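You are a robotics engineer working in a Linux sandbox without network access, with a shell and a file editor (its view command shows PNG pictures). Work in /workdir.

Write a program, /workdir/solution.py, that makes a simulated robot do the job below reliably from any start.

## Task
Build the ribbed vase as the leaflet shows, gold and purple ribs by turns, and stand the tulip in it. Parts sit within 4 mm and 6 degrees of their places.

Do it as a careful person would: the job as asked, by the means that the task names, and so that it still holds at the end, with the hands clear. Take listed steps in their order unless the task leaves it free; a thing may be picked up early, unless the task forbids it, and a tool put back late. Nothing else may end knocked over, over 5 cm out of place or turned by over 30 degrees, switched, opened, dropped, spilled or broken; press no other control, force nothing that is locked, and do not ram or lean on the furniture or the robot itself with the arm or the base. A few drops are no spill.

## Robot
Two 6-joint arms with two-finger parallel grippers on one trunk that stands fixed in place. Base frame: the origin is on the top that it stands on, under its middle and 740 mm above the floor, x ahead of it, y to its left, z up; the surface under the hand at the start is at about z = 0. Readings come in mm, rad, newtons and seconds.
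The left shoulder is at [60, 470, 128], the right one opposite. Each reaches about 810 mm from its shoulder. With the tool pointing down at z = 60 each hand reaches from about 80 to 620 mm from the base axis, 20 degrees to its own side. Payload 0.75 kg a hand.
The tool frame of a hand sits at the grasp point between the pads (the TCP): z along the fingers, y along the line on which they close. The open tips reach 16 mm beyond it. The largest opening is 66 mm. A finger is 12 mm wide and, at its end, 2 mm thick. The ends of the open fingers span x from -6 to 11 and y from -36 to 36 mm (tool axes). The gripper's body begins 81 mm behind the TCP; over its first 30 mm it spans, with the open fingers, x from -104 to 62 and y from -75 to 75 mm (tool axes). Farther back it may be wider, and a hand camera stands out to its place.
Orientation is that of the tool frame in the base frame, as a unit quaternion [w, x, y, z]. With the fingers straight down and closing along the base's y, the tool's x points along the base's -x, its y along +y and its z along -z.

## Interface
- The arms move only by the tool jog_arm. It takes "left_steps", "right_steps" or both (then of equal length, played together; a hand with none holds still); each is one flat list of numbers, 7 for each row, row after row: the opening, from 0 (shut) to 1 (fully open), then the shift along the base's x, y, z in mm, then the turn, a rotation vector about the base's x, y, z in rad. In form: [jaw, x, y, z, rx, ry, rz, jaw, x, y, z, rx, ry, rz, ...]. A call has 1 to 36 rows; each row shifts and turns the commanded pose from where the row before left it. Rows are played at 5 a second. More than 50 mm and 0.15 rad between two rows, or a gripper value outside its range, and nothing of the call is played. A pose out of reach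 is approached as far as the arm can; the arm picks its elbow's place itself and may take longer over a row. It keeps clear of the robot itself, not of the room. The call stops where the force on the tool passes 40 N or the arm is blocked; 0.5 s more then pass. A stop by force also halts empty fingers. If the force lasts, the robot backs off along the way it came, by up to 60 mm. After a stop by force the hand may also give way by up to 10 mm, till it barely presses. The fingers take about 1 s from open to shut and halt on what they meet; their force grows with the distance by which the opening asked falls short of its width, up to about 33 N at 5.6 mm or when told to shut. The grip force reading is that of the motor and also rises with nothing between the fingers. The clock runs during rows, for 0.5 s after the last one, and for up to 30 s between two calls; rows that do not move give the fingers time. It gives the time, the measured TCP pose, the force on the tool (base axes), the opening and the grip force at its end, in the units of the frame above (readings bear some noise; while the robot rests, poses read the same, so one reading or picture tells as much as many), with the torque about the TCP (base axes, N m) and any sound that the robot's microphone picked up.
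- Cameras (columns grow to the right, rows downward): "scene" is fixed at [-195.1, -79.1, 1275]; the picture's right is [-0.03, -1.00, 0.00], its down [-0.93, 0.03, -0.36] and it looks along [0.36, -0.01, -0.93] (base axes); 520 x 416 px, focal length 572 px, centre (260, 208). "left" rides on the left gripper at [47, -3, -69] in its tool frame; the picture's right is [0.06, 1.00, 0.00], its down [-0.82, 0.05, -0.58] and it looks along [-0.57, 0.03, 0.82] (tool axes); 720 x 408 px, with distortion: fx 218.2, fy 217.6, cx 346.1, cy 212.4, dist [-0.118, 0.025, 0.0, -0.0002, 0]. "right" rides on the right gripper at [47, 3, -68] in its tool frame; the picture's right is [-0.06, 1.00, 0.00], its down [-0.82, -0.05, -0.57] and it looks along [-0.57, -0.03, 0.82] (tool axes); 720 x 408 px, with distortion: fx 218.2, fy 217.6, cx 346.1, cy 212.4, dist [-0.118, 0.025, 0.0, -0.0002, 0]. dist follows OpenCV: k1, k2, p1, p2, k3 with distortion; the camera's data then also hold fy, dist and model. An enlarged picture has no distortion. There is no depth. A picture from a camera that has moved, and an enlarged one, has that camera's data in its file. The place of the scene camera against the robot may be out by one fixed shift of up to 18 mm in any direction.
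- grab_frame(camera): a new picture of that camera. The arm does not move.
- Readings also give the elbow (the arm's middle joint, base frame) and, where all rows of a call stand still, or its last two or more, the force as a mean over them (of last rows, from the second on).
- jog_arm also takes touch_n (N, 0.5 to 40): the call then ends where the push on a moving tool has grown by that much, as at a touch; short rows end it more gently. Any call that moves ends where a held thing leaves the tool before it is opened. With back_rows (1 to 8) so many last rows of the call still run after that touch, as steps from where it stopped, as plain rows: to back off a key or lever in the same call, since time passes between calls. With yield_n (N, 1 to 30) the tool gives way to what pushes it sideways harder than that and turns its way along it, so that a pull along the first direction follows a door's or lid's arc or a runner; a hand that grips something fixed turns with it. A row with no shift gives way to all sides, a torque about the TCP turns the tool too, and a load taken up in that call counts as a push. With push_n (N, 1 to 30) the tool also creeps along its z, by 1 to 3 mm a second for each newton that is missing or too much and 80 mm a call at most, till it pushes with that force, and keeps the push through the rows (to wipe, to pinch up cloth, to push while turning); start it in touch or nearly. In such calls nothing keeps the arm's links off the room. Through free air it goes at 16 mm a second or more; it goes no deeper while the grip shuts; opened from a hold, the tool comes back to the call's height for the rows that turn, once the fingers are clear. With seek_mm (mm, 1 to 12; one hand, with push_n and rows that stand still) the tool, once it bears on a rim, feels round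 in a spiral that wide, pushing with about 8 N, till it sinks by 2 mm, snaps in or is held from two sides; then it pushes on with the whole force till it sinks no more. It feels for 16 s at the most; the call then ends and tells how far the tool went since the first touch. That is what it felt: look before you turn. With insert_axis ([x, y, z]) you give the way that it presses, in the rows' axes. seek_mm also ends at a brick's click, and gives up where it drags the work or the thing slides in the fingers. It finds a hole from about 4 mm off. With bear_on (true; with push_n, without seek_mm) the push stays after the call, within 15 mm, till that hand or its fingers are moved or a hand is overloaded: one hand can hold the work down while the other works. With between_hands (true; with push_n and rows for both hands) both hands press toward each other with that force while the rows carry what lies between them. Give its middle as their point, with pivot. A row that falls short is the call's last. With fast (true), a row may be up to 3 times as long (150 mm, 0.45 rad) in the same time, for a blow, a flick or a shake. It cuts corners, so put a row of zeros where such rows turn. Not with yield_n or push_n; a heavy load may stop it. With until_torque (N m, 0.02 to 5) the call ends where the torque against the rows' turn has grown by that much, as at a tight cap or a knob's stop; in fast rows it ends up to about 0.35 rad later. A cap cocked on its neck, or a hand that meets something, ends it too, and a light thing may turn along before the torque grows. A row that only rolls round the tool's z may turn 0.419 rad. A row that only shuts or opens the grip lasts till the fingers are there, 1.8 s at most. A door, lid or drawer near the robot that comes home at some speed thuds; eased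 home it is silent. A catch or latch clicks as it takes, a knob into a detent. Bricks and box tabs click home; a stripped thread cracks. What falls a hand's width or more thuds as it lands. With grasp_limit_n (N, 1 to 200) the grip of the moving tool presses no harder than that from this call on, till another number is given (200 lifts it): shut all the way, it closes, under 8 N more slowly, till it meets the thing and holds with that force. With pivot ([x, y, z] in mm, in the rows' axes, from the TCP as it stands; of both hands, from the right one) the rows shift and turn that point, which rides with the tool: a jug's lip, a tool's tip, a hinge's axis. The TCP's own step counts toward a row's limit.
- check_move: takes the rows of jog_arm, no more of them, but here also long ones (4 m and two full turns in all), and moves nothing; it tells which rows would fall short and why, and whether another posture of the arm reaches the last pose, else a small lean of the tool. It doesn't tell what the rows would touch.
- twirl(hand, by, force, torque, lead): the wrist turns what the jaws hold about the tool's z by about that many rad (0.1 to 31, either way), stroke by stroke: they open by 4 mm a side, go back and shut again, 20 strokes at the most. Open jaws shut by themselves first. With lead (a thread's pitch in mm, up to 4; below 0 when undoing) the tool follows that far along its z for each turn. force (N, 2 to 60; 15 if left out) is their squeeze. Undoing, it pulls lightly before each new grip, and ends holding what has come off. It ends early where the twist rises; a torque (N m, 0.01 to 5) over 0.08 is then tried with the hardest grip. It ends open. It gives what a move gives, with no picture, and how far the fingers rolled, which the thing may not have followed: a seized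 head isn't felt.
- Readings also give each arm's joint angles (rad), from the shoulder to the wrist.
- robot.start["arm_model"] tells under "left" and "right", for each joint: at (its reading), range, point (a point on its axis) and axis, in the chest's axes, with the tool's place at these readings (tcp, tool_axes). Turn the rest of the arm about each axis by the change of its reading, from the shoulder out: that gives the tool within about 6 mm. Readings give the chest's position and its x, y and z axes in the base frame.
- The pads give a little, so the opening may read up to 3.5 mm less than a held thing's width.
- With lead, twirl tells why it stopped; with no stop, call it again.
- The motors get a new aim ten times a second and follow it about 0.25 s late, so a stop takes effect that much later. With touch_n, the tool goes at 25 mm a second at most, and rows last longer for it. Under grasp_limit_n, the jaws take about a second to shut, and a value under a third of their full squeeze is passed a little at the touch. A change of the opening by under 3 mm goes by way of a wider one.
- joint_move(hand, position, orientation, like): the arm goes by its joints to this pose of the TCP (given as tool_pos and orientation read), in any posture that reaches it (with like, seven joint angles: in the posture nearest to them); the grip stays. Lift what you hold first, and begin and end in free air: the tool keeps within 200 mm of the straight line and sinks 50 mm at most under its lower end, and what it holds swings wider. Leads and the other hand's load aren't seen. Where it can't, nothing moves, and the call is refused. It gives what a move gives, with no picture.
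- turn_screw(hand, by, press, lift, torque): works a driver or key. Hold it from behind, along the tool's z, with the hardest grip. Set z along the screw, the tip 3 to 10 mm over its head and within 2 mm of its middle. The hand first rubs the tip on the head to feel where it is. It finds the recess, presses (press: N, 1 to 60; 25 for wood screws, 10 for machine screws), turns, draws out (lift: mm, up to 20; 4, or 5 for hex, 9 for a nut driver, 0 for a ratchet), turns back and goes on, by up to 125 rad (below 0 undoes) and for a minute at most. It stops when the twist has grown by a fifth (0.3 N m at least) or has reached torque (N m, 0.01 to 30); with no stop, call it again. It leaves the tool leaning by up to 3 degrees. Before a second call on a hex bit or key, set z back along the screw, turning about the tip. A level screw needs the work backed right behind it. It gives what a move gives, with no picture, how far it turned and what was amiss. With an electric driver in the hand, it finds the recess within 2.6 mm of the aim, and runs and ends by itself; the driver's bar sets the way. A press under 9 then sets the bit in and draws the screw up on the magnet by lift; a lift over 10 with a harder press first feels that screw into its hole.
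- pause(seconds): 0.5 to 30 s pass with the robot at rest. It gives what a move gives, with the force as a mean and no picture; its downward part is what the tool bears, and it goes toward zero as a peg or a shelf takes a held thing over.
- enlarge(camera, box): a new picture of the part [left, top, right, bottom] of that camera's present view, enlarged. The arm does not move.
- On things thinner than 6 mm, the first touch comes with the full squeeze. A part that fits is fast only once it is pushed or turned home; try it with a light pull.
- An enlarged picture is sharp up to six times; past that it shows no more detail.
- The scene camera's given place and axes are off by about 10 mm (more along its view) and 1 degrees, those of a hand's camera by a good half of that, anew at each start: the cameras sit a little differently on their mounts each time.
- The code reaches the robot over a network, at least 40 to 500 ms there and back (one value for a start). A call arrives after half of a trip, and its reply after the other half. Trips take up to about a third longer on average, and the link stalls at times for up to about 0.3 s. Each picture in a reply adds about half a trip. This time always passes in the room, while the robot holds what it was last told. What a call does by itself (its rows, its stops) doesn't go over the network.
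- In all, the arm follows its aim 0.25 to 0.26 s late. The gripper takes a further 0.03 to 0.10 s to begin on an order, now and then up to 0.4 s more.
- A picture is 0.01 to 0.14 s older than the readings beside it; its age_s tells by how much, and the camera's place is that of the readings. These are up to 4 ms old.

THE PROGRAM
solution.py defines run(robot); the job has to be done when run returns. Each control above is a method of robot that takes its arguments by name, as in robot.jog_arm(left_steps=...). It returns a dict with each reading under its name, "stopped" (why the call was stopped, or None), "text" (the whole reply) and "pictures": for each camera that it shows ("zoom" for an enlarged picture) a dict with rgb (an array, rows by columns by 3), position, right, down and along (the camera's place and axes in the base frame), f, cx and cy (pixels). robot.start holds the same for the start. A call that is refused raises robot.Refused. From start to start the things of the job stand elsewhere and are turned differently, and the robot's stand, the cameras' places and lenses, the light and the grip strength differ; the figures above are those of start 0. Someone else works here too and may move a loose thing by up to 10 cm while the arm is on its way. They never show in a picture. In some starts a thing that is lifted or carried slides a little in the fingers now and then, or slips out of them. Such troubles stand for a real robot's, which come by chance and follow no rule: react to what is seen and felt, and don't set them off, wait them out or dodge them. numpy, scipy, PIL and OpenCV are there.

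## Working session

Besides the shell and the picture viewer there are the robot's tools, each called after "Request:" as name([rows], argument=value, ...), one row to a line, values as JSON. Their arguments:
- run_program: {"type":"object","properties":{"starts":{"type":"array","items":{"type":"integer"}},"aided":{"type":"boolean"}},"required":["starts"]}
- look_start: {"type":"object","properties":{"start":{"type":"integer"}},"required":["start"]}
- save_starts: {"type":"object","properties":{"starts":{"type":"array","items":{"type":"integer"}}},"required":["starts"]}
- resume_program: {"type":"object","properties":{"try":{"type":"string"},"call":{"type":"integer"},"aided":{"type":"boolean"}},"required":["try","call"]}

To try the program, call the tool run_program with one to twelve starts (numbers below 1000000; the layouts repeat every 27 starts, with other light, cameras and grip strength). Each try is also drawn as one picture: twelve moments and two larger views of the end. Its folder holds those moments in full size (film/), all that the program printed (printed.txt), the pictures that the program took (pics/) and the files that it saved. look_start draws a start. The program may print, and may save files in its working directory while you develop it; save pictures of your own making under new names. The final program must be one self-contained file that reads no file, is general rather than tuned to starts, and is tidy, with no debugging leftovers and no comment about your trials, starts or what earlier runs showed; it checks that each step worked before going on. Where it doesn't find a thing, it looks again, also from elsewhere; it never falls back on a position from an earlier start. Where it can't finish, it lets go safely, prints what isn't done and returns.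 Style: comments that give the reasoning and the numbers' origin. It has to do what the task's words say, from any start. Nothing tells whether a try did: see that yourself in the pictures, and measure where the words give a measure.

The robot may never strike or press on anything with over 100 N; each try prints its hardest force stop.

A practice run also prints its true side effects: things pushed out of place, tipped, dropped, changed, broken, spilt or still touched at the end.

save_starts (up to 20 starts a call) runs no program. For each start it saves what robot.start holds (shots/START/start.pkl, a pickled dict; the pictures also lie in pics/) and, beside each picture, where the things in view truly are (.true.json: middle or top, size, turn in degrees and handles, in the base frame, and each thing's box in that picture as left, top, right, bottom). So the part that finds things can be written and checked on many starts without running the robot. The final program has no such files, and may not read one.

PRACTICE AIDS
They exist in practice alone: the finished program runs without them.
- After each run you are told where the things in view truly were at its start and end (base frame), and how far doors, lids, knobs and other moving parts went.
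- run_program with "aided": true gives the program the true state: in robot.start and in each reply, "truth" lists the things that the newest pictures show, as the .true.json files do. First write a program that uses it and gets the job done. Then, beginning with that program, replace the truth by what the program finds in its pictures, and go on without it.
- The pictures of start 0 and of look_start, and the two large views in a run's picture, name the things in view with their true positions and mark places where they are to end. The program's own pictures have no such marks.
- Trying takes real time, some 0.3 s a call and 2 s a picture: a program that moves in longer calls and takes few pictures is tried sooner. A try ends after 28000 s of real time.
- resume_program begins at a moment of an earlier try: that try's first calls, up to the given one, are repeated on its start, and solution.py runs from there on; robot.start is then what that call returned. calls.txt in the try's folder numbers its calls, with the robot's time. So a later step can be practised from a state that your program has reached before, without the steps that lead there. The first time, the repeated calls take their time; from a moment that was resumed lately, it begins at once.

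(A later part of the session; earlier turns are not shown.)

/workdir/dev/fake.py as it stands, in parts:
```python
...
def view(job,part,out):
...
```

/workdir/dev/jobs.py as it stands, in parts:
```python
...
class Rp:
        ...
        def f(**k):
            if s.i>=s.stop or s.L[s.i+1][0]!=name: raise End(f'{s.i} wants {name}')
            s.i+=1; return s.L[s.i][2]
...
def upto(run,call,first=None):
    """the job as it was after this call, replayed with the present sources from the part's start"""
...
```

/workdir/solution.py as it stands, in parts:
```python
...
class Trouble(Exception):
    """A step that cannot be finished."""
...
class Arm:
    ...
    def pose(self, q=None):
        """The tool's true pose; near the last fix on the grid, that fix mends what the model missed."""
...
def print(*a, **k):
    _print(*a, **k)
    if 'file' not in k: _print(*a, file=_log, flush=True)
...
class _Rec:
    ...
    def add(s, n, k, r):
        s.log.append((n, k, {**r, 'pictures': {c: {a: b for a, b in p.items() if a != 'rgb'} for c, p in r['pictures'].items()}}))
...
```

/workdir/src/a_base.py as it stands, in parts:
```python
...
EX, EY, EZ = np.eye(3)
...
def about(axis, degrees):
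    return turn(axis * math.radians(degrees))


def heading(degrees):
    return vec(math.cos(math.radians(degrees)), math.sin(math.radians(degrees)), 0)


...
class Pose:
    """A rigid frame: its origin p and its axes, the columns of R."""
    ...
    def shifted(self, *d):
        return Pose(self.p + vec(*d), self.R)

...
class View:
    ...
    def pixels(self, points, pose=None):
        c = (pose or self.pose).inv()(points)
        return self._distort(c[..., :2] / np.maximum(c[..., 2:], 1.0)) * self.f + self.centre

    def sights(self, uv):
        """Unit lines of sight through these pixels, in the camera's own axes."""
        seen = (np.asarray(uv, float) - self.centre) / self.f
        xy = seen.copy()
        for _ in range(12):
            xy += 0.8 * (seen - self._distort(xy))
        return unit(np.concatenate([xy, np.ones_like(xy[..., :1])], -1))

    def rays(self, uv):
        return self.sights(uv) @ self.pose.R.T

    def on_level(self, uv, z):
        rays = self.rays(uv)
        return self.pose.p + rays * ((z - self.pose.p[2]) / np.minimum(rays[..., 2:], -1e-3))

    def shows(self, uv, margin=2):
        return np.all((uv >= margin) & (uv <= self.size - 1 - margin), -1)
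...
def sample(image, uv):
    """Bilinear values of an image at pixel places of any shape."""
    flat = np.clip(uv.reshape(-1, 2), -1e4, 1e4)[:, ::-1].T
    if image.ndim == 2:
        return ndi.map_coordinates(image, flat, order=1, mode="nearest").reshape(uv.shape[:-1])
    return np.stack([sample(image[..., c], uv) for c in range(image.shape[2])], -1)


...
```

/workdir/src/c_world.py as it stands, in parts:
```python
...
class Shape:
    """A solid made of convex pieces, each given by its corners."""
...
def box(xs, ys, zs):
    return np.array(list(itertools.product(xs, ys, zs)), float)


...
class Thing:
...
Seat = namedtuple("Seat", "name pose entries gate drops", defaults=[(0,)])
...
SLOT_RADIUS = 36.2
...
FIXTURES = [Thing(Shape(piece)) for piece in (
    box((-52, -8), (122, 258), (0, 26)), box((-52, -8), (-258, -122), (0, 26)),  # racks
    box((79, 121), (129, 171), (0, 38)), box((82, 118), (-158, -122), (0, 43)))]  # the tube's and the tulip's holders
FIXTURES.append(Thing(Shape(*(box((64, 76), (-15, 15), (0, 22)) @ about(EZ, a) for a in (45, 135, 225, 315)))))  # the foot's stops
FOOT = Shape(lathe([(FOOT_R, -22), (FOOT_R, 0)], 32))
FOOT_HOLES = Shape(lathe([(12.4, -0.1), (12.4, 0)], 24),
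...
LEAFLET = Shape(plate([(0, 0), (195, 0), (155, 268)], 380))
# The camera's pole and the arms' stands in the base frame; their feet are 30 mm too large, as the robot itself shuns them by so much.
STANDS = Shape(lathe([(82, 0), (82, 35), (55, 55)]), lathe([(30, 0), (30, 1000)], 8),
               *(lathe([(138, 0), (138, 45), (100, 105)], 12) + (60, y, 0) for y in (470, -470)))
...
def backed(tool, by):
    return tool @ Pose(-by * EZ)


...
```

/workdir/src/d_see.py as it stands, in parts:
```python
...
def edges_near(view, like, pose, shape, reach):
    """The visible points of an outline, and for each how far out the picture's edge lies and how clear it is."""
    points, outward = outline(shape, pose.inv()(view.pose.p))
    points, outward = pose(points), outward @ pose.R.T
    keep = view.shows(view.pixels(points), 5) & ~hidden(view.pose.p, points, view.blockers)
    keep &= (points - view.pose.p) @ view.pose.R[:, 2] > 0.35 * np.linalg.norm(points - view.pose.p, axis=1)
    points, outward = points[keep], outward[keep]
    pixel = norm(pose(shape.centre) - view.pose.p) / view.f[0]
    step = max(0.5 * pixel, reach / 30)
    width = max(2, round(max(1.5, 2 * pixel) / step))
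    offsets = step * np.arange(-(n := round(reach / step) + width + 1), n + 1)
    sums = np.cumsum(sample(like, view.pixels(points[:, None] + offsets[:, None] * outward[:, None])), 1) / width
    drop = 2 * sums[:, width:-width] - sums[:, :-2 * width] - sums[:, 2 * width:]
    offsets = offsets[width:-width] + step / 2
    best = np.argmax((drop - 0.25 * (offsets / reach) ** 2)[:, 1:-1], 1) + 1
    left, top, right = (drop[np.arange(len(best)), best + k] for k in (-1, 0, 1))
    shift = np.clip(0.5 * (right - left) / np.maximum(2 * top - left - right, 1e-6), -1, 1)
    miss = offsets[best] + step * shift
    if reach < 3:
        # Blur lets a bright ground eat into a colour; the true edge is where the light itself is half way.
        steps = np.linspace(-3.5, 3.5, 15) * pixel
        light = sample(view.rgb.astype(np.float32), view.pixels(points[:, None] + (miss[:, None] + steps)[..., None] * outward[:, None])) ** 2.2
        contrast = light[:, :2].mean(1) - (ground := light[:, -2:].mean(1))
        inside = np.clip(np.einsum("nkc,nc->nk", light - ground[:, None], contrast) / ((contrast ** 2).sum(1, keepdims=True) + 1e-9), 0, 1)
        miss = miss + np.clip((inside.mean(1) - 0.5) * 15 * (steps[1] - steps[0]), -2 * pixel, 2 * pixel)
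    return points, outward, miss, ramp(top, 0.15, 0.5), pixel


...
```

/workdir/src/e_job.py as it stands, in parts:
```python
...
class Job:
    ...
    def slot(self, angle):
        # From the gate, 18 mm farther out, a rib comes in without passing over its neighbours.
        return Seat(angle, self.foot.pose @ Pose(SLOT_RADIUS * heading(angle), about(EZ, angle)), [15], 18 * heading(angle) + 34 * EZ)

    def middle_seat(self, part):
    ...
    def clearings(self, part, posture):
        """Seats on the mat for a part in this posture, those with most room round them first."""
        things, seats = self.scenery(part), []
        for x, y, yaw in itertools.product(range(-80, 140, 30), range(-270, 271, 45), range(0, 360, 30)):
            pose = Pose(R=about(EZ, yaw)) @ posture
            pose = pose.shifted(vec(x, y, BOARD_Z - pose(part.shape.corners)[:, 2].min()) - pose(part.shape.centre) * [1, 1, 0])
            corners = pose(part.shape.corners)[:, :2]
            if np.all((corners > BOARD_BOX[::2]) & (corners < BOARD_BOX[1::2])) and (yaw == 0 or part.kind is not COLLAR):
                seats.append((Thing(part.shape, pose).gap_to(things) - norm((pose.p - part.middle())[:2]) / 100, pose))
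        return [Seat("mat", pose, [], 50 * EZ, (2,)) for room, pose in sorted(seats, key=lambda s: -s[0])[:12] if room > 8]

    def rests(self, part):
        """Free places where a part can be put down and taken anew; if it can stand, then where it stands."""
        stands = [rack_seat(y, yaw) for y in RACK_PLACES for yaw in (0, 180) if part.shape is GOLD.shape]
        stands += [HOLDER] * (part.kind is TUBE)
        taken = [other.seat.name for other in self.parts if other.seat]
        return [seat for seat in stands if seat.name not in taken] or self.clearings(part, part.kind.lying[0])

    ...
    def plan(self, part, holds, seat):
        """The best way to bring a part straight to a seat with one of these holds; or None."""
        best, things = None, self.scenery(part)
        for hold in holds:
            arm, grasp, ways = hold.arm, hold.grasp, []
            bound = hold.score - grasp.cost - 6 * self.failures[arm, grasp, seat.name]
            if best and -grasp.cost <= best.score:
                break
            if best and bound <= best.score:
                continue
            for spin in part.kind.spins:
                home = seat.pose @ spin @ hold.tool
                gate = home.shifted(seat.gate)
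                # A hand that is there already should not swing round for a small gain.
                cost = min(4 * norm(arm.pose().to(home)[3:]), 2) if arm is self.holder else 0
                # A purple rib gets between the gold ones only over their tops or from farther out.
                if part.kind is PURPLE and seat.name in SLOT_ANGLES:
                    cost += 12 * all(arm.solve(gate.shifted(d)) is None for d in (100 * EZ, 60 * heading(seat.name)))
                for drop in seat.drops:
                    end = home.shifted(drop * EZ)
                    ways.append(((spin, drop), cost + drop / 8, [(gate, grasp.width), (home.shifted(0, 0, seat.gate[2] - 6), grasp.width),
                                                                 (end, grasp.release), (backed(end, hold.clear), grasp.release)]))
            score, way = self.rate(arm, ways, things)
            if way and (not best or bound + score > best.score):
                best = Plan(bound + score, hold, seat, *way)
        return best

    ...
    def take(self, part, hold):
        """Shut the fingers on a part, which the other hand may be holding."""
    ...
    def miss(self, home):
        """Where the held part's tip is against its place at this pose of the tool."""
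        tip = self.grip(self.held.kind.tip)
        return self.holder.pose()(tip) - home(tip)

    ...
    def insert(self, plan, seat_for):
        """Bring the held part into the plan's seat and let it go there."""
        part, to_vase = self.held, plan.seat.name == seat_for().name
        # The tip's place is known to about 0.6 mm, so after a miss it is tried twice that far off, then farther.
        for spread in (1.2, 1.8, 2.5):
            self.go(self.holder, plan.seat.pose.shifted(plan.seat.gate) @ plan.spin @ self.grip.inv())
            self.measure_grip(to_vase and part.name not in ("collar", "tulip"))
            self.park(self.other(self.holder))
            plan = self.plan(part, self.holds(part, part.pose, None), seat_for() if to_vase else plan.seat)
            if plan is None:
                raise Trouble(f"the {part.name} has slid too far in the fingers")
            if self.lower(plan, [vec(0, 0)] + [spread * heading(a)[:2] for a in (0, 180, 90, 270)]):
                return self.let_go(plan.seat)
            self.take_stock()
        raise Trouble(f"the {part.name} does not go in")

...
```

View /workdir/runs/032_start156/film.png

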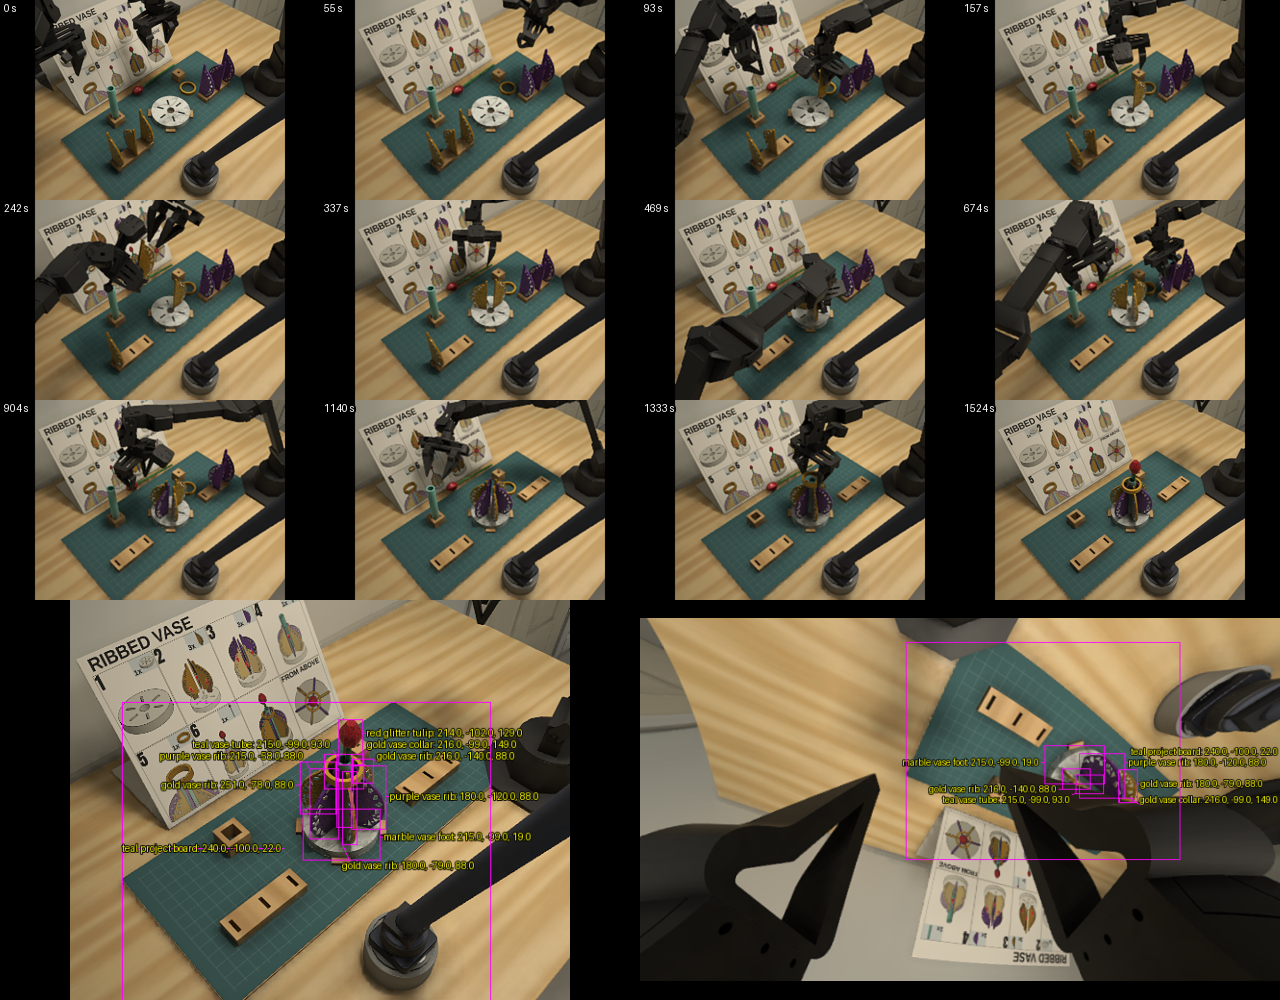

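```bash
cd /workdir; python3 - <<'E'
s=open('src/e_job.py').read()
a='''            if plan is None:
                raise Trouble(f"the {part.name} has slid too far in the fingers")
'''
assert s.count(a)==1
s=s.replace(a,'''            if plan is None:
                raise Trouble(f"as the {part.name} sits in the fingers, the hand cannot put it in")
''')
a='''            raise Trouble(f"the {part.name} has slid too far in the fingers")
        self.take(part, taker)'''
assert s.count(a)==1
s=s.replace(a,'''            raise Trouble(f"as the {part.name} sits in the fingers, there is no room for the other hand")
        self.take(part, taker)''')
open('src/e_job.py','w').write(s)
E
cat src/[a-e]_*.py > solution.py; python3 -m py_compile solution.py; python3 - <<'E'
import ast,re,collections
src=open('/workdir/solution.py').read(); t=ast.parse(src)
uses=collections.Counter()
for n in ast.walk(t):
    if isinstance(n,ast.Name) and isinstance(n.ctx,ast.Load): uses[n.id]+=1
    if isinstance(n,ast.Attribute) and isinstance(n.ctx,ast.Load): uses[n.attr]+=1
defs=set()
for n in ast.walk(t):
    if isinstance(n,(ast.FunctionDef,ast.ClassDef)): defs.add(n.name)
    if isinstance(n,(ast.Import,ast.ImportFrom)): defs|={(a.asname or a.name) for a in n.names}
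    if isinstance(n,ast.Name) and isinstance(n.ctx,ast.Store): defs.add(n.id)
    if isinstance(n,ast.Attribute) and isinstance(n.ctx,ast.Store): defs.add(n.attr)
    if isinstance(n,ast.arg): defs.add(n.arg)
print('unused:',sorted(d for d in defs if not uses[d] and not d.startswith('_')))
print('suspicious:',[l.strip()[:90] for l in src.splitlines() if re.search(r'truth|open\(|pickle|debug|TODO|trial|\bruns?\b|experiment|start \d|sleep',l)])
print('long:',[(i+1,len(l)) for i,l in enumerate(src.splitlines()) if len(l)>130])
print([l.strip() for l in src.splitlines() if 'print(' in l])
E
sed -n '/    def put(self/,$p' solution.py
```

```text
unused: ['on_level', 'run']
suspicious: ['"""Turn the camera till the lines run along the board\'s axes, wherever they lie.', '# Mostly it does to back off and rise at both ends, leaning toward the shoulder where reac', '"""Where the leaflet\'s lower edge runs: the line beyond the mat at which wood turns to pap', 'def run(robot):']
long: [(861, 131), (867, 134), (1015, 144), (1017, 139), (1217, 134), (1567, 138)]
['print(trouble)', 'print(f"the {part.name} is nowhere to be seen")', 'print(f"the {part.name} seems to be off its place; looking again")', 'print(trouble)', 'print(f"{trouble}; not put in:", ", ".join(part.name for part in job.parts if not part.placed))', 'print(f"{trouble}; the hands are not clear")']
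    def put(self, part, seat_for):
        """Bring a part to its place in the vase; `seat_for` tells where that is by now."""
        misfits, shaken, self.stops = 0, False, 0
        self.failures.clear()
        for arm in self.arms:
            arm.snags.clear()
        for _ in range(16):
            plan = None
            # What stops the arms again and again is not to be pushed aside.
            if self.stops > 4:
                break
            try:
                if shaken:
                    shaken = False
                    self.take_stock()
                if not self.held and part.doubt and not self.find(part):
                    print(f"the {part.name} is nowhere to be seen")
                    break
                seat, pressing = seat_for(), False
                if part.seat and part.seat.name == seat.name:
                    beside, above, lean = part.offset(seat)
                    # No part can lie deeper than its seat. Once it has been pressed home, it is given more play.
                    if beside < (1 if misfits < 2 else 1.5) and above < 3.5 and lean < 1:
                        part.placed = True
                        return
                    misfits += 1
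                    if misfits == 1:
                        shaken = part.doubt = True
                        print(f"the {part.name} seems to be off its place; looking again")
                        continue
                    # Pulled out of the foot, a rib or the tube jams and lifts it; so they are only ever pressed farther in.
                    pressing = part.name not in ("collar", "tulip") and above < 12
                plan = self.choose(part, seat)
                if not self.held:
                    self.take(part, plan.hold)
                    if pressing:
                        self.sink(seat.pose @ self.grip.inv(), -3)
                        self.let_go(seat)
                        continue
                    self.lift()
                if plan.taker:
                    self.hand_over(plan)
                elif plan.seat.entries:
                    self.insert(plan, seat_for)
                else:
                    self.lay(plan)
            except Trouble as trouble:
                print(trouble)
                shaken = plan is not None
                for hold in filter(None, (plan.hold, plan.taker) if plan else ()):
                    self.failures[hold.arm, hold.grasp, plan.seat.name] += 1
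        raise Trouble(f"the {part.name} is not in its place")

    def build(self):
        self.survey()
        # The leaflet: gold ribs, then purple ones between them, the tube, the collar, the tulip.
        for part, angle in zip(self.parts, (270, 30, 150, 90, 330, 210)):
            self.put(part, functools.partial(self.slot, angle))
        for part in self.parts[6:]:
            self.put(part, functools.partial(self.middle_seat, part))

    def leave(self):
        """Empty the hands and take them away from the work."""
        if self.held:
            self.set_down()
        for arm in self.arms:
            self.park(arm)


def run(robot):
    job = Job(robot)
    try:
        job.build()
    except Trouble as trouble:
        print(f"{trouble}; not put in:", ", ".join(part.name for part in job.parts if not part.placed))
    try:
        job.leave()
    except Trouble as trouble:
        print(f"{trouble}; the hands are not clear")
```

```bash
cd /workdir; python3 - <<'E'
def edit(path,pairs):
    s=open(path).read()
    for a,b in pairs:
        assert s.count(a)==1,(path,a,s.count(a)); s=s.replace(a,b)
    open(path,'w').write(s)
edit('src/a_base.py',[('''    def on_level(self, uv, z):
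        rays = self.rays(uv)
        return self.pose.p + rays * ((z - self.pose.p[2]) / np.minimum(rays[..., 2:], -1e-3))

''',''),('''    def rays(self, uv):
        return self.sights(uv) @ self.pose.R.T

''','')])
edit('src/c_world.py',[
('''FIXTURES.append(Thing(Shape(*(box((64, 76), (-15, 15), (0, 22)) @ about(EZ, a) for a in (45, 135, 225, 315)))))  # the foot's stops
''','''# The four stops round the foot.
FIXTURES.append(Thing(Shape(*(box((64, 76), (-15, 15), (0, 22)) @ about(EZ, a) for a in (45, 135, 225, 315)))))
'''),
('''# The camera's pole and the arms' stands in the base frame; their feet are 30 mm too large, as the robot itself shuns them by so much.
''','''# The camera's pole and the arms' stands in the base frame. Their feet are 30 mm too large,
# as the robot itself shuns them by so much.
''')])
edit('src/d_see.py',[
('''        light = sample(view.rgb.astype(np.float32), view.pixels(points[:, None] + (miss[:, None] + steps)[..., None] * outward[:, None])) ** 2.2
''','''        across = points[:, None] + (miss[:, None] + steps)[..., None] * outward[:, None]
        light = sample(view.rgb.astype(np.float32), view.pixels(across)) ** 2.2
'''),
('''        inside = np.clip(np.einsum("nkc,nc->nk", light - ground[:, None], contrast) / ((contrast ** 2).sum(1, keepdims=True) + 1e-9), 0, 1)
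''','''        inside = np.einsum("nkc,nc->nk", light - ground[:, None], contrast)
        inside = np.clip(inside / ((contrast ** 2).sum(1, keepdims=True) + 1e-9), 0, 1)
''')])
edit('src/e_job.py',[
('''        """Free places''','''        """Free places'''),
('''                    ways.append(((spin, drop), cost + drop / 8, [(gate, grasp.width), (home.shifted(0, 0, seat.gate[2] - 6), grasp.width),
                                                                 (end, grasp.release), (backed(end, hold.clear), grasp.release)]))
''','''                    stops = [(gate, grasp.width), (home.shifted(0, 0, seat.gate[2] - 6), grasp.width),
                             (end, grasp.release), (backed(end, hold.clear), grasp.release)]
                    ways.append(((spin, drop), cost + drop / 8, stops))
'''),
('''        return [Seat("mat", pose, [], 50 * EZ, (2,)) for room, pose in sorted(seats, key=lambda s: -s[0])[:12] if room > 8]
''','''        return [Seat("mat", pose, [], 50 * EZ, (2,)) for room, pose in sorted(seats, key=lambda s: -s[0])[:12] if room > 8]
'''),
('''        return Seat(angle, self.foot.pose @ Pose(SLOT_RADIUS * heading(angle), about(EZ, angle)), [15], 18 * heading(angle) + 34 * EZ)
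''','''        pose = self.foot.pose @ Pose(SLOT_RADIUS * heading(angle), about(EZ, angle))
        return Seat(angle, pose, [15], 18 * heading(angle) + 34 * EZ)
'''),
])
E
grep -n "\.rays(" src/*.py; cat src/[a-e]_*.py > solution.py; python3 -m py_compile solution.py && wc -l solution.py; cp solution.py dev/solution_033.py
# the edits must not change behaviour: replay one whole part of a logged try through the new sources
cat > /tmp/t.py <<'E'
exec(open('/workdir/dev/jobs.py').read())
ns=sorted(int(f.split('job')[-1][:-4]) for f in glob.glob('/workdir/runs/032_start144/job*.pkl'))
for k in (1,6):
    j=upto('032_start144',ns[k+1],ns[k]); print(j.part.name,j.part.placed,j.link.robot.i,ns[k+1])
E
python3 /tmp/t.py
```

```text
1871 solution.py
gold rib 2 True 116 116
tube True 361 361
```

Request:
run_program(starts=[204,205,206,207,208,209], aided=false)

```text
start 204: the program ran to its end; ended at 1225 s after 506 calls; force stops 0; side effects: none; picture: runs/033_start204/film.png
truly, at the start (base frame, mm): gold vase rib middle [180.0, 85.0, 84.0], turned -180.0 degrees; purple vase rib middle [180.0, -185.0, 84.0], turned -180.0 degrees; gold vase rib middle [190.0, 140.0, 84.0], turned 0.0 degrees; purple vase rib middle [190.0, -240.0, 84.0], turned 0.0 degrees; gold vase rib middle [180.0, 195.0, 84.0], turned -180.0 degrees; purple vase rib middle [180.0, -295.0, 84.0], turned -180.0 degrees; teal vase tube middle [315.0, 100.0, 87.0], turned -90.0 degrees; gold vase collar middle [220.0, -389.0, 11.0], turned -57.0 degrees; red glitter tulip middle [366.0, -198.0, 15.0], turned 23.0 degrees; vase leaflet middle [510.0, -50.0, 133.0], turned -90.0 degrees; teal project board middle [240.0, -50.0, 22.0], turned -90.0 degrees; marble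 vase foot middle [215.0, -50.0, 19.0], turned -90.0 degrees
truly, at the end (base frame, mm): gold vase rib middle [215.0, -91.0, 88.0], turned -90.0 degrees; purple vase rib middle [215.0, -9.0, 88.0], turned 90.0 degrees; gold vase rib middle [251.0, -29.0, 88.0], turned 30.0 degrees; purple vase rib middle [251.0, -70.0, 88.0], turned -30.0 degrees; gold vase rib middle [179.0, -30.0, 88.0], turned 150.0 degrees; purple vase rib middle [180.0, -71.0, 88.0], turned -150.0 degrees; teal vase tube middle [216.0, -50.0, 93.0], turned -73.0 degrees; gold vase collar middle [216.0, -49.0, 149.0], turned 45.0 degrees; red glitter tulip middle [219.0, -49.0, 129.0], turned -146.0 degrees

start 205: the program ran to its end; ended at 1616 s after 605 calls; force stops 0; side effects: none; picture: runs/033_start205/film.png
truly, at the start (base frame, mm): gold vase rib middle [180.0, 35.0, 84.0], turned -180.0 degrees; purple vase rib middle [180.0, -235.0, 84.0], turned -180.0 degrees; gold vase rib middle [190.0, 90.0, 84.0], turned 0.0 degrees; purple vase rib middle [190.0, -290.0, 84.0], turned 0.0 degrees; gold vase rib middle [180.0, 145.0, 84.0], turned -180.0 degrees; purple vase rib middle [180.0, -345.0, 84.0], turned -180.0 degrees; teal vase tube middle [315.0, 50.0, 87.0], turned -90.0 degrees; gold vase collar middle [226.0, -472.0, 7.0], turned -140.0 degrees; red glitter tulip middle [333.0, -158.0, 18.0], turned -43.0 degrees; marble vase foot middle [215.0, -100.0, 19.0], turned -90.0 degrees; teal project board middle [240.0, -100.0, 22.0], turned -90.0 degrees; vase leaflet middle [517.0, -84.0, 133.0], turned -90.0 degrees
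truly, at the end (base frame, mm): gold vase rib middle [216.0, -140.0, 88.0], turned -90.0 degrees; purple vase rib middle [216.0, -58.0, 88.0], turned 90.0 degrees; gold vase rib middle [251.0, -78.0, 88.0], turned 30.0 degrees; purple vase rib middle [251.0, -119.0, 88.0], turned -30.0 degrees; gold vase rib middle [180.0, -79.0, 88.0], turned 150.0 degrees; purple vase rib middle [181.0, -119.0, 88.0], turned -150.0 degrees; teal vase tube middle [216.0, -99.0, 93.0], turned 45.0 degrees; gold vase collar middle [217.0, -99.0, 149.0], turned 20.0 degrees; red glitter tulip middle [215.0, -101.0, 129.0], turned 171.0 degrees; marble vase foot middle [216.0, -99.0, 19.0], turned -90.0 degrees; teal project board middle [240.0, -100.0, 22.0], turned -90.0 degrees
as the purple rib 1 sits in the fingers, the hand cannot put it in

start 206: the program ran to its end; ended at 1348 s after 531 calls; force stops 0; side effects: none; picture: runs/033_start206/film.png
truly, at the start (base frame, mm): gold vase rib middle [230.0, 35.0, 84.0], turned -180.0 degrees; purple vase rib middle [230.0, -235.0, 84.0], turned -180.0 degrees; gold vase rib middle [240.0, 90.0, 84.0], turned 0.0 degrees; purple vase rib middle [240.0, -290.0, 84.0], turned 0.0 degrees; gold vase rib middle [230.0, 145.0, 84.0], turned -180.0 degrees; purple vase rib middle [230.0, -345.0, 84.0], turned -180.0 degrees; teal vase tube middle [365.0, 50.0, 87.0], turned -90.0 degrees; gold vase collar middle [209.0, -429.0, 13.0], turned 95.0 degrees; red glitter tulip middle [407.0, -130.0, 19.0], turned 7.0 degrees; marble vase foot middle [265.0, -100.0, 19.0], turned -90.0 degrees; teal project board middle [290.0, -100.0, 22.0], turned -90.0 degrees; vase leaflet middle [555.0, -81.0, 133.0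], turned -89.0 degrees
truly, at the end (base frame, mm): gold vase rib middle [267.0, -140.0, 88.0], turned -90.0 degrees; purple vase rib middle [266.0, -59.0, 88.0], turned 90.0 degrees; gold vase rib middle [302.0, -79.0, 88.0], turned 30.0 degrees; purple vase rib middle [302.0, -120.0, 88.0], turned -30.0 degrees; gold vase rib middle [231.0, -79.0, 88.0], turned 150.0 degrees; purple vase rib middle [231.0, -120.0, 88.0], turned -150.0 degrees; teal vase tube middle [266.0, -100.0, 93.0], turned 45.0 degrees; gold vase collar middle [267.0, -100.0, 149.0], turned 169.0 degrees; red glitter tulip middle [268.0, -102.0, 129.0], turned 80.0 degrees; marble vase foot middle [266.0, -100.0, 19.0], turned -90.0 degrees; teal project board middle [290.0, -100.0, 22.0], turned -90.0 degrees

start 207: the program ran to its end; ended at 1402 s after 532 calls; force stops 0; side effects: none; picture: runs/033_start207/film.png
truly, at the start (base frame, mm): gold vase rib middle [280.0, 85.0, 84.0], turned -180.0 degrees; purple vase rib middle [280.0, -185.0, 84.0], turned -180.0 degrees; gold vase rib middle [290.0, 140.0, 84.0], turned 0.0 degrees; purple vase rib middle [290.0, -240.0, 84.0], turned 0.0 degrees; gold vase rib middle [280.0, 195.0, 84.0], turned -180.0 degrees; purple vase rib middle [280.0, -295.0, 84.0], turned -180.0 degrees; teal vase tube middle [415.0, 100.0, 87.0], turned -90.0 degrees; gold vase collar middle [259.0, -356.0, 15.0], turned 153.0 degrees; red glitter tulip middle [378.0, -171.0, 19.0], turned -36.0 degrees; marble vase foot middle [315.0, -50.0, 19.0], turned -90.0 degrees; teal project board middle [340.0, -50.0, 22.0], turned -90.0 degrees; vase leaflet middle [596.0, -166.0, 133.0], turned -91.0 degrees
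truly, at the end (base frame, mm): gold vase rib middle [316.0, -90.0, 88.0], turned -90.0 degrees; purple vase rib middle [316.0, -8.0, 88.0], turned 90.0 degrees; gold vase rib middle [352.0, -29.0, 88.0], turned 30.0 degrees; purple vase rib middle [352.0, -70.0, 88.0], turned -31.0 degrees; gold vase rib middle [280.0, -29.0, 88.0], turned 150.0 degrees; purple vase rib middle [281.0, -70.0, 88.0], turned -150.0 degrees; teal vase tube middle [316.0, -50.0, 93.0], turned 163.0 degrees; gold vase collar middle [317.0, -49.0, 149.0], turned 121.0 degrees; red glitter tulip middle [315.0, -47.0, 129.0], turned 93.0 degrees

start 208: the program ran to its end; ended at 1299 s after 520 calls; force stops 0; side effects: none; picture: runs/033_start208/film.png
truly, at the start (base frame, mm): gold vase rib middle [230.0, 35.0, 84.0], turned -180.0 degrees; purple vase rib middle [230.0, -235.0, 84.0], turned -180.0 degrees; gold vase rib middle [240.0, 90.0, 84.0], turned 0.0 degrees; purple vase rib middle [240.0, -290.0, 84.0], turned 0.0 degrees; gold vase rib middle [230.0, 145.0, 84.0], turned -180.0 degrees; purple vase rib middle [230.0, -345.0, 84.0], turned -180.0 degrees; teal vase tube middle [365.0, 50.0, 87.0], turned -90.0 degrees; gold vase collar middle [140.0, -247.0, 13.0], turned -118.0 degrees; red glitter tulip middle [373.0, -139.0, 18.0], turned -53.0 degrees; marble vase foot middle [265.0, -100.0, 19.0], turned -90.0 degrees; teal project board middle [290.0, -100.0, 22.0], turned -90.0 degrees; vase leaflet middle [560.0, -100.0, 133.0], turned -90.0 degrees
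truly, at the end (base frame, mm): gold vase rib middle [266.0, -141.0, 88.0], turned -90.0 degrees; purple vase rib middle [266.0, -59.0, 88.0], turned 90.0 degrees; gold vase rib middle [301.0, -80.0, 88.0], turned 30.0 degrees; purple vase rib middle [301.0, -121.0, 88.0], turned -30.0 degrees; gold vase rib middle [230.0, -80.0, 88.0], turned 150.0 degrees; purple vase rib middle [230.0, -121.0, 88.0], turned -150.0 degrees; teal vase tube middle [265.0, -100.0, 93.0], turned 61.0 degrees; gold vase collar middle [266.0, -100.0, 149.0], turned 157.0 degrees; red glitter tulip middle [268.0, -99.0, 129.0], turned -87.0 degrees; marble vase foot middle [266.0, -100.0, 19.0], turned -90.0 degrees; teal project board middle [290.0, -100.0, 22.0], turned -90.0 degrees

start 209: the program ran to its end; ended at 1295 s after 512 calls; force stops 0; side effects: none; picture: runs/033_start209/film.png
truly, at the start (base frame, mm): gold vase rib middle [230.0, 35.0, 84.0], turned -180.0 degrees; purple vase rib middle [230.0, -235.0, 84.0], turned -180.0 degrees; gold vase rib middle [240.0, 90.0, 84.0], turned 0.0 degrees; purple vase rib middle [240.0, -290.0, 84.0], turned 0.0 degrees; gold vase rib middle [230.0, 145.0, 84.0], turned -180.0 degrees; purple vase rib middle [230.0, -345.0, 84.0], turned -180.0 degrees; teal vase tube middle [365.0, 50.0, 87.0], turned -90.0 degrees; gold vase collar middle [351.0, -392.0, 15.0], turned 70.0 degrees; red glitter tulip middle [400.0, -202.0, 19.0], turned -174.0 degrees; marble vase foot middle [265.0, -100.0, 19.0], turned -90.0 degrees; teal project board middle [290.0, -100.0, 22.0], turned -90.0 degrees; vase leaflet middle [560.0, -100.0, 133.0], turned -90.0 degrees
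truly, at the end (base frame, mm): gold vase rib middle [267.0, -141.0, 88.0], turned -89.0 degrees; purple vase rib middle [266.0, -59.0, 88.0], turned 90.0 degrees; gold vase rib middle [301.0, -79.0, 88.0], turned 30.0 degrees; purple vase rib middle [302.0, -120.0, 88.0], turned -30.0 degrees; gold vase rib middle [230.0, -80.0, 88.0], turned 150.0 degrees; purple vase rib middle [231.0, -121.0, 88.0], turned -149.0 degrees; teal vase tube middle [267.0, -100.0, 93.0], turned 46.0 degrees; gold vase collar middle [266.0, -100.0, 149.0], turned -128.0 degrees; red glitter tulip middle [265.0, -101.0, 129.0], turned 43.0 degrees; marble vase foot middle [266.0, -100.0, 19.0], turned -89.0 degrees; teal project board middle [290.0, -100.0, 22.0], turned -90.0 degrees
```

```bash
cd /workdir; cmp solution.py dev/solution_033.py && echo same; ls runs | tail -7; ls runs/033_start204/film; python3 - <<'E'
import cv2,numpy as np
ims=[cv2.imread(f'/workdir/runs/033_start{s}/film.png')[400:600,960:1280] for s in range(204,210)]
ims=[cv2.resize(i[:,30:290],None,fx=2,fy=2,interpolation=cv2.INTER_CUBIC) for i in ims]
cv2.imwrite('/tmp/ends.png',np.vstack([np.hstack(ims[:3]),np.hstack(ims[3:])]))
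E
```

```text
same
032_start156
033_start204
033_start205
033_start206
033_start207
033_start208
033_start209
00_0s.png
01_55s.png
02_104s.png
03_151s.png
04_215s.png
05_306s.png
06_384s.png
07_540s.png
08_747s.png
09_924s.png
10_1093s.png
11_1225s.png
```

View /tmp/ends.png

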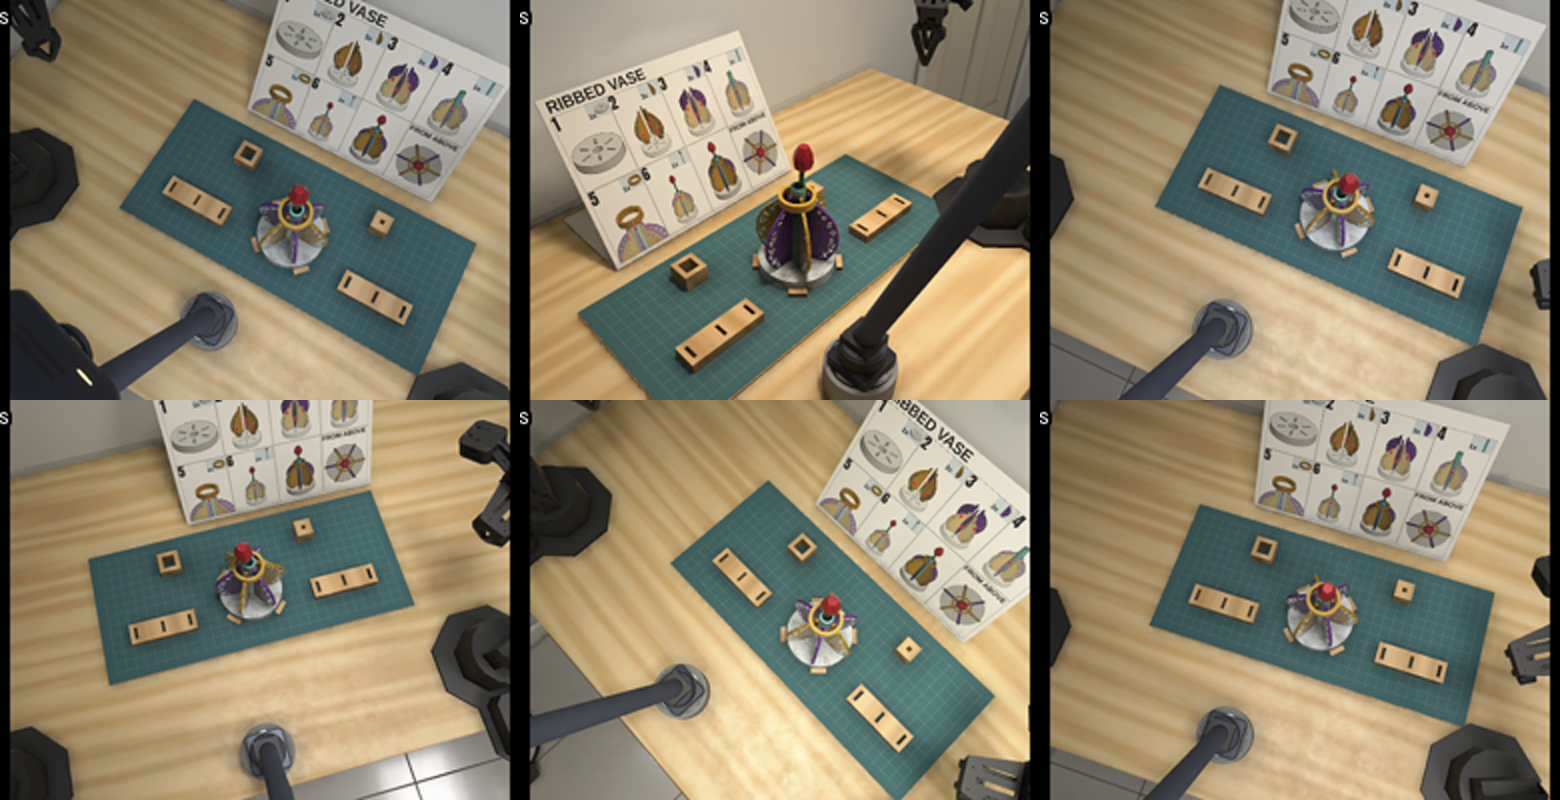

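Request:
run_program(starts=[210,211,212,213,214,215], aided=false)

```text
start 210: the program ran to its end; ended at 1209 s after 496 calls; force stops 0; side effects: none; picture: runs/034_start210/film.png
truly, at the start (base frame, mm): gold vase rib middle [180.0, 35.0, 84.0], turned -180.0 degrees; purple vase rib middle [180.0, -235.0, 84.0], turned -180.0 degrees; gold vase rib middle [190.0, 90.0, 84.0], turned 0.0 degrees; purple vase rib middle [190.0, -290.0, 84.0], turned 0.0 degrees; gold vase rib middle [180.0, 145.0, 84.0], turned -180.0 degrees; purple vase rib middle [180.0, -345.0, 84.0], turned -180.0 degrees; teal vase tube middle [315.0, 50.0, 87.0], turned -90.0 degrees; gold vase collar middle [253.0, -226.0, 15.0], turned 176.0 degrees; red glitter tulip middle [370.0, -173.0, 19.0], turned -176.0 degrees; vase leaflet middle [510.0, -100.0, 133.0], turned -90.0 degrees; marble vase foot middle [215.0, -100.0, 19.0], turned -90.0 degrees; teal project board middle [240.0, -100.0, 22.0], turned -90.0 degrees
truly, at the end (base frame, mm): gold vase rib middle [216.0, -140.0, 88.0], turned -90.0 degrees; purple vase rib middle [216.0, -57.0, 88.0], turned 90.0 degrees; gold vase rib middle [251.0, -78.0, 88.0], turned 30.0 degrees; purple vase rib middle [251.0, -119.0, 88.0], turned -30.0 degrees; gold vase rib middle [180.0, -78.0, 88.0], turned 150.0 degrees; purple vase rib middle [180.0, -119.0, 88.0], turned -150.0 degrees; teal vase tube middle [216.0, -99.0, 93.0], turned -90.0 degrees; gold vase collar middle [216.0, -98.0, 149.0], turned 116.0 degrees; red glitter tulip middle [213.0, -97.0, 129.0], turned 13.0 degrees; marble vase foot middle [216.0, -99.0, 19.0], turned -90.0 degrees; teal project board middle [240.0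, -100.0, 22.0], turned -90.0 degrees

start 211: the program ran to its end; ended at 1377 s after 531 calls; force stops 0; side effects: none; picture: runs/034_start211/film.png
truly, at the start (base frame, mm): gold vase rib middle [230.0, 35.0, 84.0], turned -180.0 degrees; purple vase rib middle [230.0, -235.0, 84.0], turned -180.0 degrees; gold vase rib middle [240.0, 90.0, 84.0], turned 0.0 degrees; purple vase rib middle [240.0, -290.0, 84.0], turned 0.0 degrees; gold vase rib middle [230.0, 145.0, 84.0], turned -180.0 degrees; purple vase rib middle [230.0, -345.0, 84.0], turned -180.0 degrees; teal vase tube middle [365.0, 50.0, 87.0], turned -90.0 degrees; gold vase collar middle [245.0, -399.0, 15.0], turned -6.0 degrees; red glitter tulip middle [422.0, -146.0, 19.0], turned -179.0 degrees; marble vase foot middle [265.0, -100.0, 19.0], turned -90.0 degrees; teal project board middle [290.0, -100.0, 22.0], turned -90.0 degrees; vase leaflet middle [559.0, -90.0, 133.0], turned -92.0 degrees
truly, at the end (base frame, mm): gold vase rib middle [267.0, -141.0, 88.0], turned -90.0 degrees; purple vase rib middle [267.0, -59.0, 88.0], turned 91.0 degrees; gold vase rib middle [302.0, -79.0, 88.0], turned 30.0 degrees; purple vase rib middle [302.0, -120.0, 88.0], turned -30.0 degrees; gold vase rib middle [231.0, -79.0, 88.0], turned 150.0 degrees; purple vase rib middle [231.0, -120.0, 88.0], turned -150.0 degrees; teal vase tube middle [267.0, -99.0, 93.0], turned -74.0 degrees; gold vase collar middle [267.0, -100.0, 149.0], turned -159.0 degrees; red glitter tulip middle [270.0, -99.0, 129.0], turned -8.0 degrees; marble vase foot middle [267.0, -100.0, 19.0], turned -90.0 degrees; teal project board middle [290.0, -100.0, 22.0], turned -90.0 degrees

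start 212: the program ran to its end; ended at 1394 s after 558 calls; force stops 0; side effects: none; picture: runs/034_start212/film.png
truly, at the start (base frame, mm): gold vase rib middle [180.0, 85.0, 84.0], turned -180.0 degrees; purple vase rib middle [180.0, -185.0, 84.0], turned -180.0 degrees; gold vase rib middle [190.0, 140.0, 84.0], turned 0.0 degrees; purple vase rib middle [190.0, -240.0, 84.0], turned 0.0 degrees; gold vase rib middle [180.0, 195.0, 84.0], turned -180.0 degrees; purple vase rib middle [180.0, -295.0, 84.0], turned -180.0 degrees; teal vase tube middle [315.0, 100.0, 87.0], turned -90.0 degrees; gold vase collar middle [290.0, -303.0, 15.0], turned -61.0 degrees; red glitter tulip middle [339.0, -159.0, 19.0], turned 0.0 degrees; marble vase foot middle [215.0, -50.0, 19.0], turned -90.0 degrees; teal project board middle [240.0, -50.0, 22.0], turned -90.0 degrees; vase leaflet middle [505.0, -42.0, 133.0], turned -88.0 degrees
truly, at the end (base frame, mm): gold vase rib middle [215.0, -91.0, 88.0], turned -90.0 degrees; purple vase rib middle [215.0, -9.0, 88.0], turned 90.0 degrees; gold vase rib middle [251.0, -30.0, 88.0], turned 30.0 degrees; purple vase rib middle [250.0, -71.0, 88.0], turned -30.0 degrees; gold vase rib middle [179.0, -29.0, 88.0], turned 150.0 degrees; purple vase rib middle [179.0, -70.0, 88.0], turned -150.0 degrees; teal vase tube middle [215.0, -50.0, 93.0], turned -90.0 degrees; gold vase collar middle [215.0, -50.0, 149.0], turned 147.0 degrees; red glitter tulip middle [214.0, -48.0, 129.0], turned -139.0 degrees

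start 213: the program ran to its end; ended at 1348 s after 529 calls; force stops 0; side effects: none; picture: runs/034_start213/film.png
truly, at the start (base frame, mm): gold vase rib middle [180.0, 85.0, 84.0], turned -180.0 degrees; purple vase rib middle [180.0, -185.0, 84.0], turned -180.0 degrees; gold vase rib middle [190.0, 140.0, 84.0], turned 0.0 degrees; purple vase rib middle [190.0, -240.0, 84.0], turned 0.0 degrees; gold vase rib middle [180.0, 195.0, 84.0], turned -180.0 degrees; purple vase rib middle [180.0, -295.0, 84.0], turned -180.0 degrees; teal vase tube middle [315.0, 100.0, 87.0], turned -90.0 degrees; gold vase collar middle [277.0, -381.0, 12.0], turned -98.0 degrees; red glitter tulip middle [342.0, -100.0, 15.0], turned 38.0 degrees; vase leaflet middle [510.0, -50.0, 133.0], turned -90.0 degrees; teal project board middle [240.0, -50.0, 22.0], turned -90.0 degrees; marble vase foot middle [215.0, -50.0, 19.0], turned -90.0 degrees
truly, at the end (base frame, mm): gold vase rib middle [216.0, -92.0, 88.0], turned -90.0 degrees; purple vase rib middle [215.0, -10.0, 88.0], turned 90.0 degrees; gold vase rib middle [251.0, -30.0, 88.0], turned 30.0 degrees; purple vase rib middle [251.0, -71.0, 88.0], turned -30.0 degrees; gold vase rib middle [180.0, -31.0, 88.0], turned 151.0 degrees; purple vase rib middle [180.0, -71.0, 88.0], turned -150.0 degrees; teal vase tube middle [215.0, -51.0, 93.0], turned 45.0 degrees; gold vase collar middle [216.0, -50.0, 149.0], turned 128.0 degrees; red glitter tulip middle [214.0, -48.0, 129.0], turned -109.0 degrees
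the gold rib 1 seems to be off its place; looking again

start 214: the program ran to its end; ended at 1311 s after 512 calls; force stops 0; side effects: none; picture: runs/034_start214/film.png
truly, at the start (base frame, mm): gold vase rib middle [180.0, 85.0, 84.0], turned -180.0 degrees; purple vase rib middle [180.0, -185.0, 84.0], turned -180.0 degrees; gold vase rib middle [190.0, 140.0, 84.0], turned 0.0 degrees; purple vase rib middle [190.0, -240.0, 84.0], turned 0.0 degrees; gold vase rib middle [180.0, 195.0, 84.0], turned -180.0 degrees; purple vase rib middle [180.0, -295.0, 84.0], turned -180.0 degrees; teal vase tube middle [315.0, 100.0, 87.0], turned -90.0 degrees; gold vase collar middle [272.0, -256.0, 15.0], turned 16.0 degrees; red glitter tulip middle [397.0, -154.0, 11.0], turned 179.0 degrees; vase leaflet middle [514.0, -49.0, 133.0], turned -91.0 degrees; teal project board middle [240.0, -50.0, 22.0], turned -90.0 degrees; marble vase foot middle [215.0, -50.0, 19.0], turned -90.0 degrees
truly, at the end (base frame, mm): gold vase rib middle [216.0, -92.0, 88.0], turned -89.0 degrees; purple vase rib middle [215.0, -10.0, 88.0], turned 90.0 degrees; gold vase rib middle [251.0, -30.0, 88.0], turned 31.0 degrees; purple vase rib middle [252.0, -71.0, 88.0], turned -30.0 degrees; gold vase rib middle [180.0, -31.0, 88.0], turned 150.0 degrees; purple vase rib middle [180.0, -72.0, 88.0], turned -150.0 degrees; teal vase tube middle [216.0, -52.0, 93.0], turned 45.0 degrees; gold vase collar middle [215.0, -51.0, 149.0], turned 133.0 degrees; red glitter tulip middle [218.0, -52.0, 129.0], turned 38.0 degrees
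the collar is not where it was

start 215: the program ran to its end; ended at 1350 s after 539 calls; force stops 0; side effects: none; picture: runs/034_start215/film.png
truly, at the start (base frame, mm): gold vase rib middle [230.0, 35.0, 84.0], turned -180.0 degrees; purple vase rib middle [230.0, -235.0, 84.0], turned -180.0 degrees; gold vase rib middle [240.0, 90.0, 84.0], turned 0.0 degrees; purple vase rib middle [240.0, -290.0, 84.0], turned 0.0 degrees; gold vase rib middle [230.0, 145.0, 84.0], turned -180.0 degrees; purple vase rib middle [230.0, -345.0, 84.0], turned -180.0 degrees; teal vase tube middle [365.0, 50.0, 87.0], turned -90.0 degrees; gold vase collar middle [435.0, -402.0, 12.0], turned 49.0 degrees; red glitter tulip middle [378.0, -185.0, 18.0], turned -49.0 degrees; marble vase foot middle [265.0, -100.0, 19.0], turned -90.0 degrees; teal project board middle [290.0, -100.0, 22.0], turned -90.0 degrees; vase leaflet middle [560.0, -100.0, 133.0], turned -90.0 degrees
truly, at the end (base frame, mm): gold vase rib middle [267.0, -140.0, 88.0], turned -90.0 degrees; purple vase rib middle [266.0, -58.0, 88.0], turned 90.0 degrees; gold vase rib middle [302.0, -79.0, 88.0], turned 30.0 degrees; purple vase rib middle [302.0, -120.0, 88.0], turned -30.0 degrees; gold vase rib middle [231.0, -79.0, 88.0], turned 150.0 degrees; purple vase rib middle [231.0, -120.0, 88.0], turned -149.0 degrees; teal vase tube middle [266.0, -100.0, 93.0], turned -89.0 degrees; gold vase collar middle [266.0, -100.0, 149.0], turned 43.0 degrees; red glitter tulip middle [267.0, -98.0, 129.0], turned -88.0 degrees; marble vase foot middle [267.0, -100.0, 19.0], turned -89.0 degrees; teal project board middle [290.0, -100.0, 22.0], turned -90.0 degrees
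```

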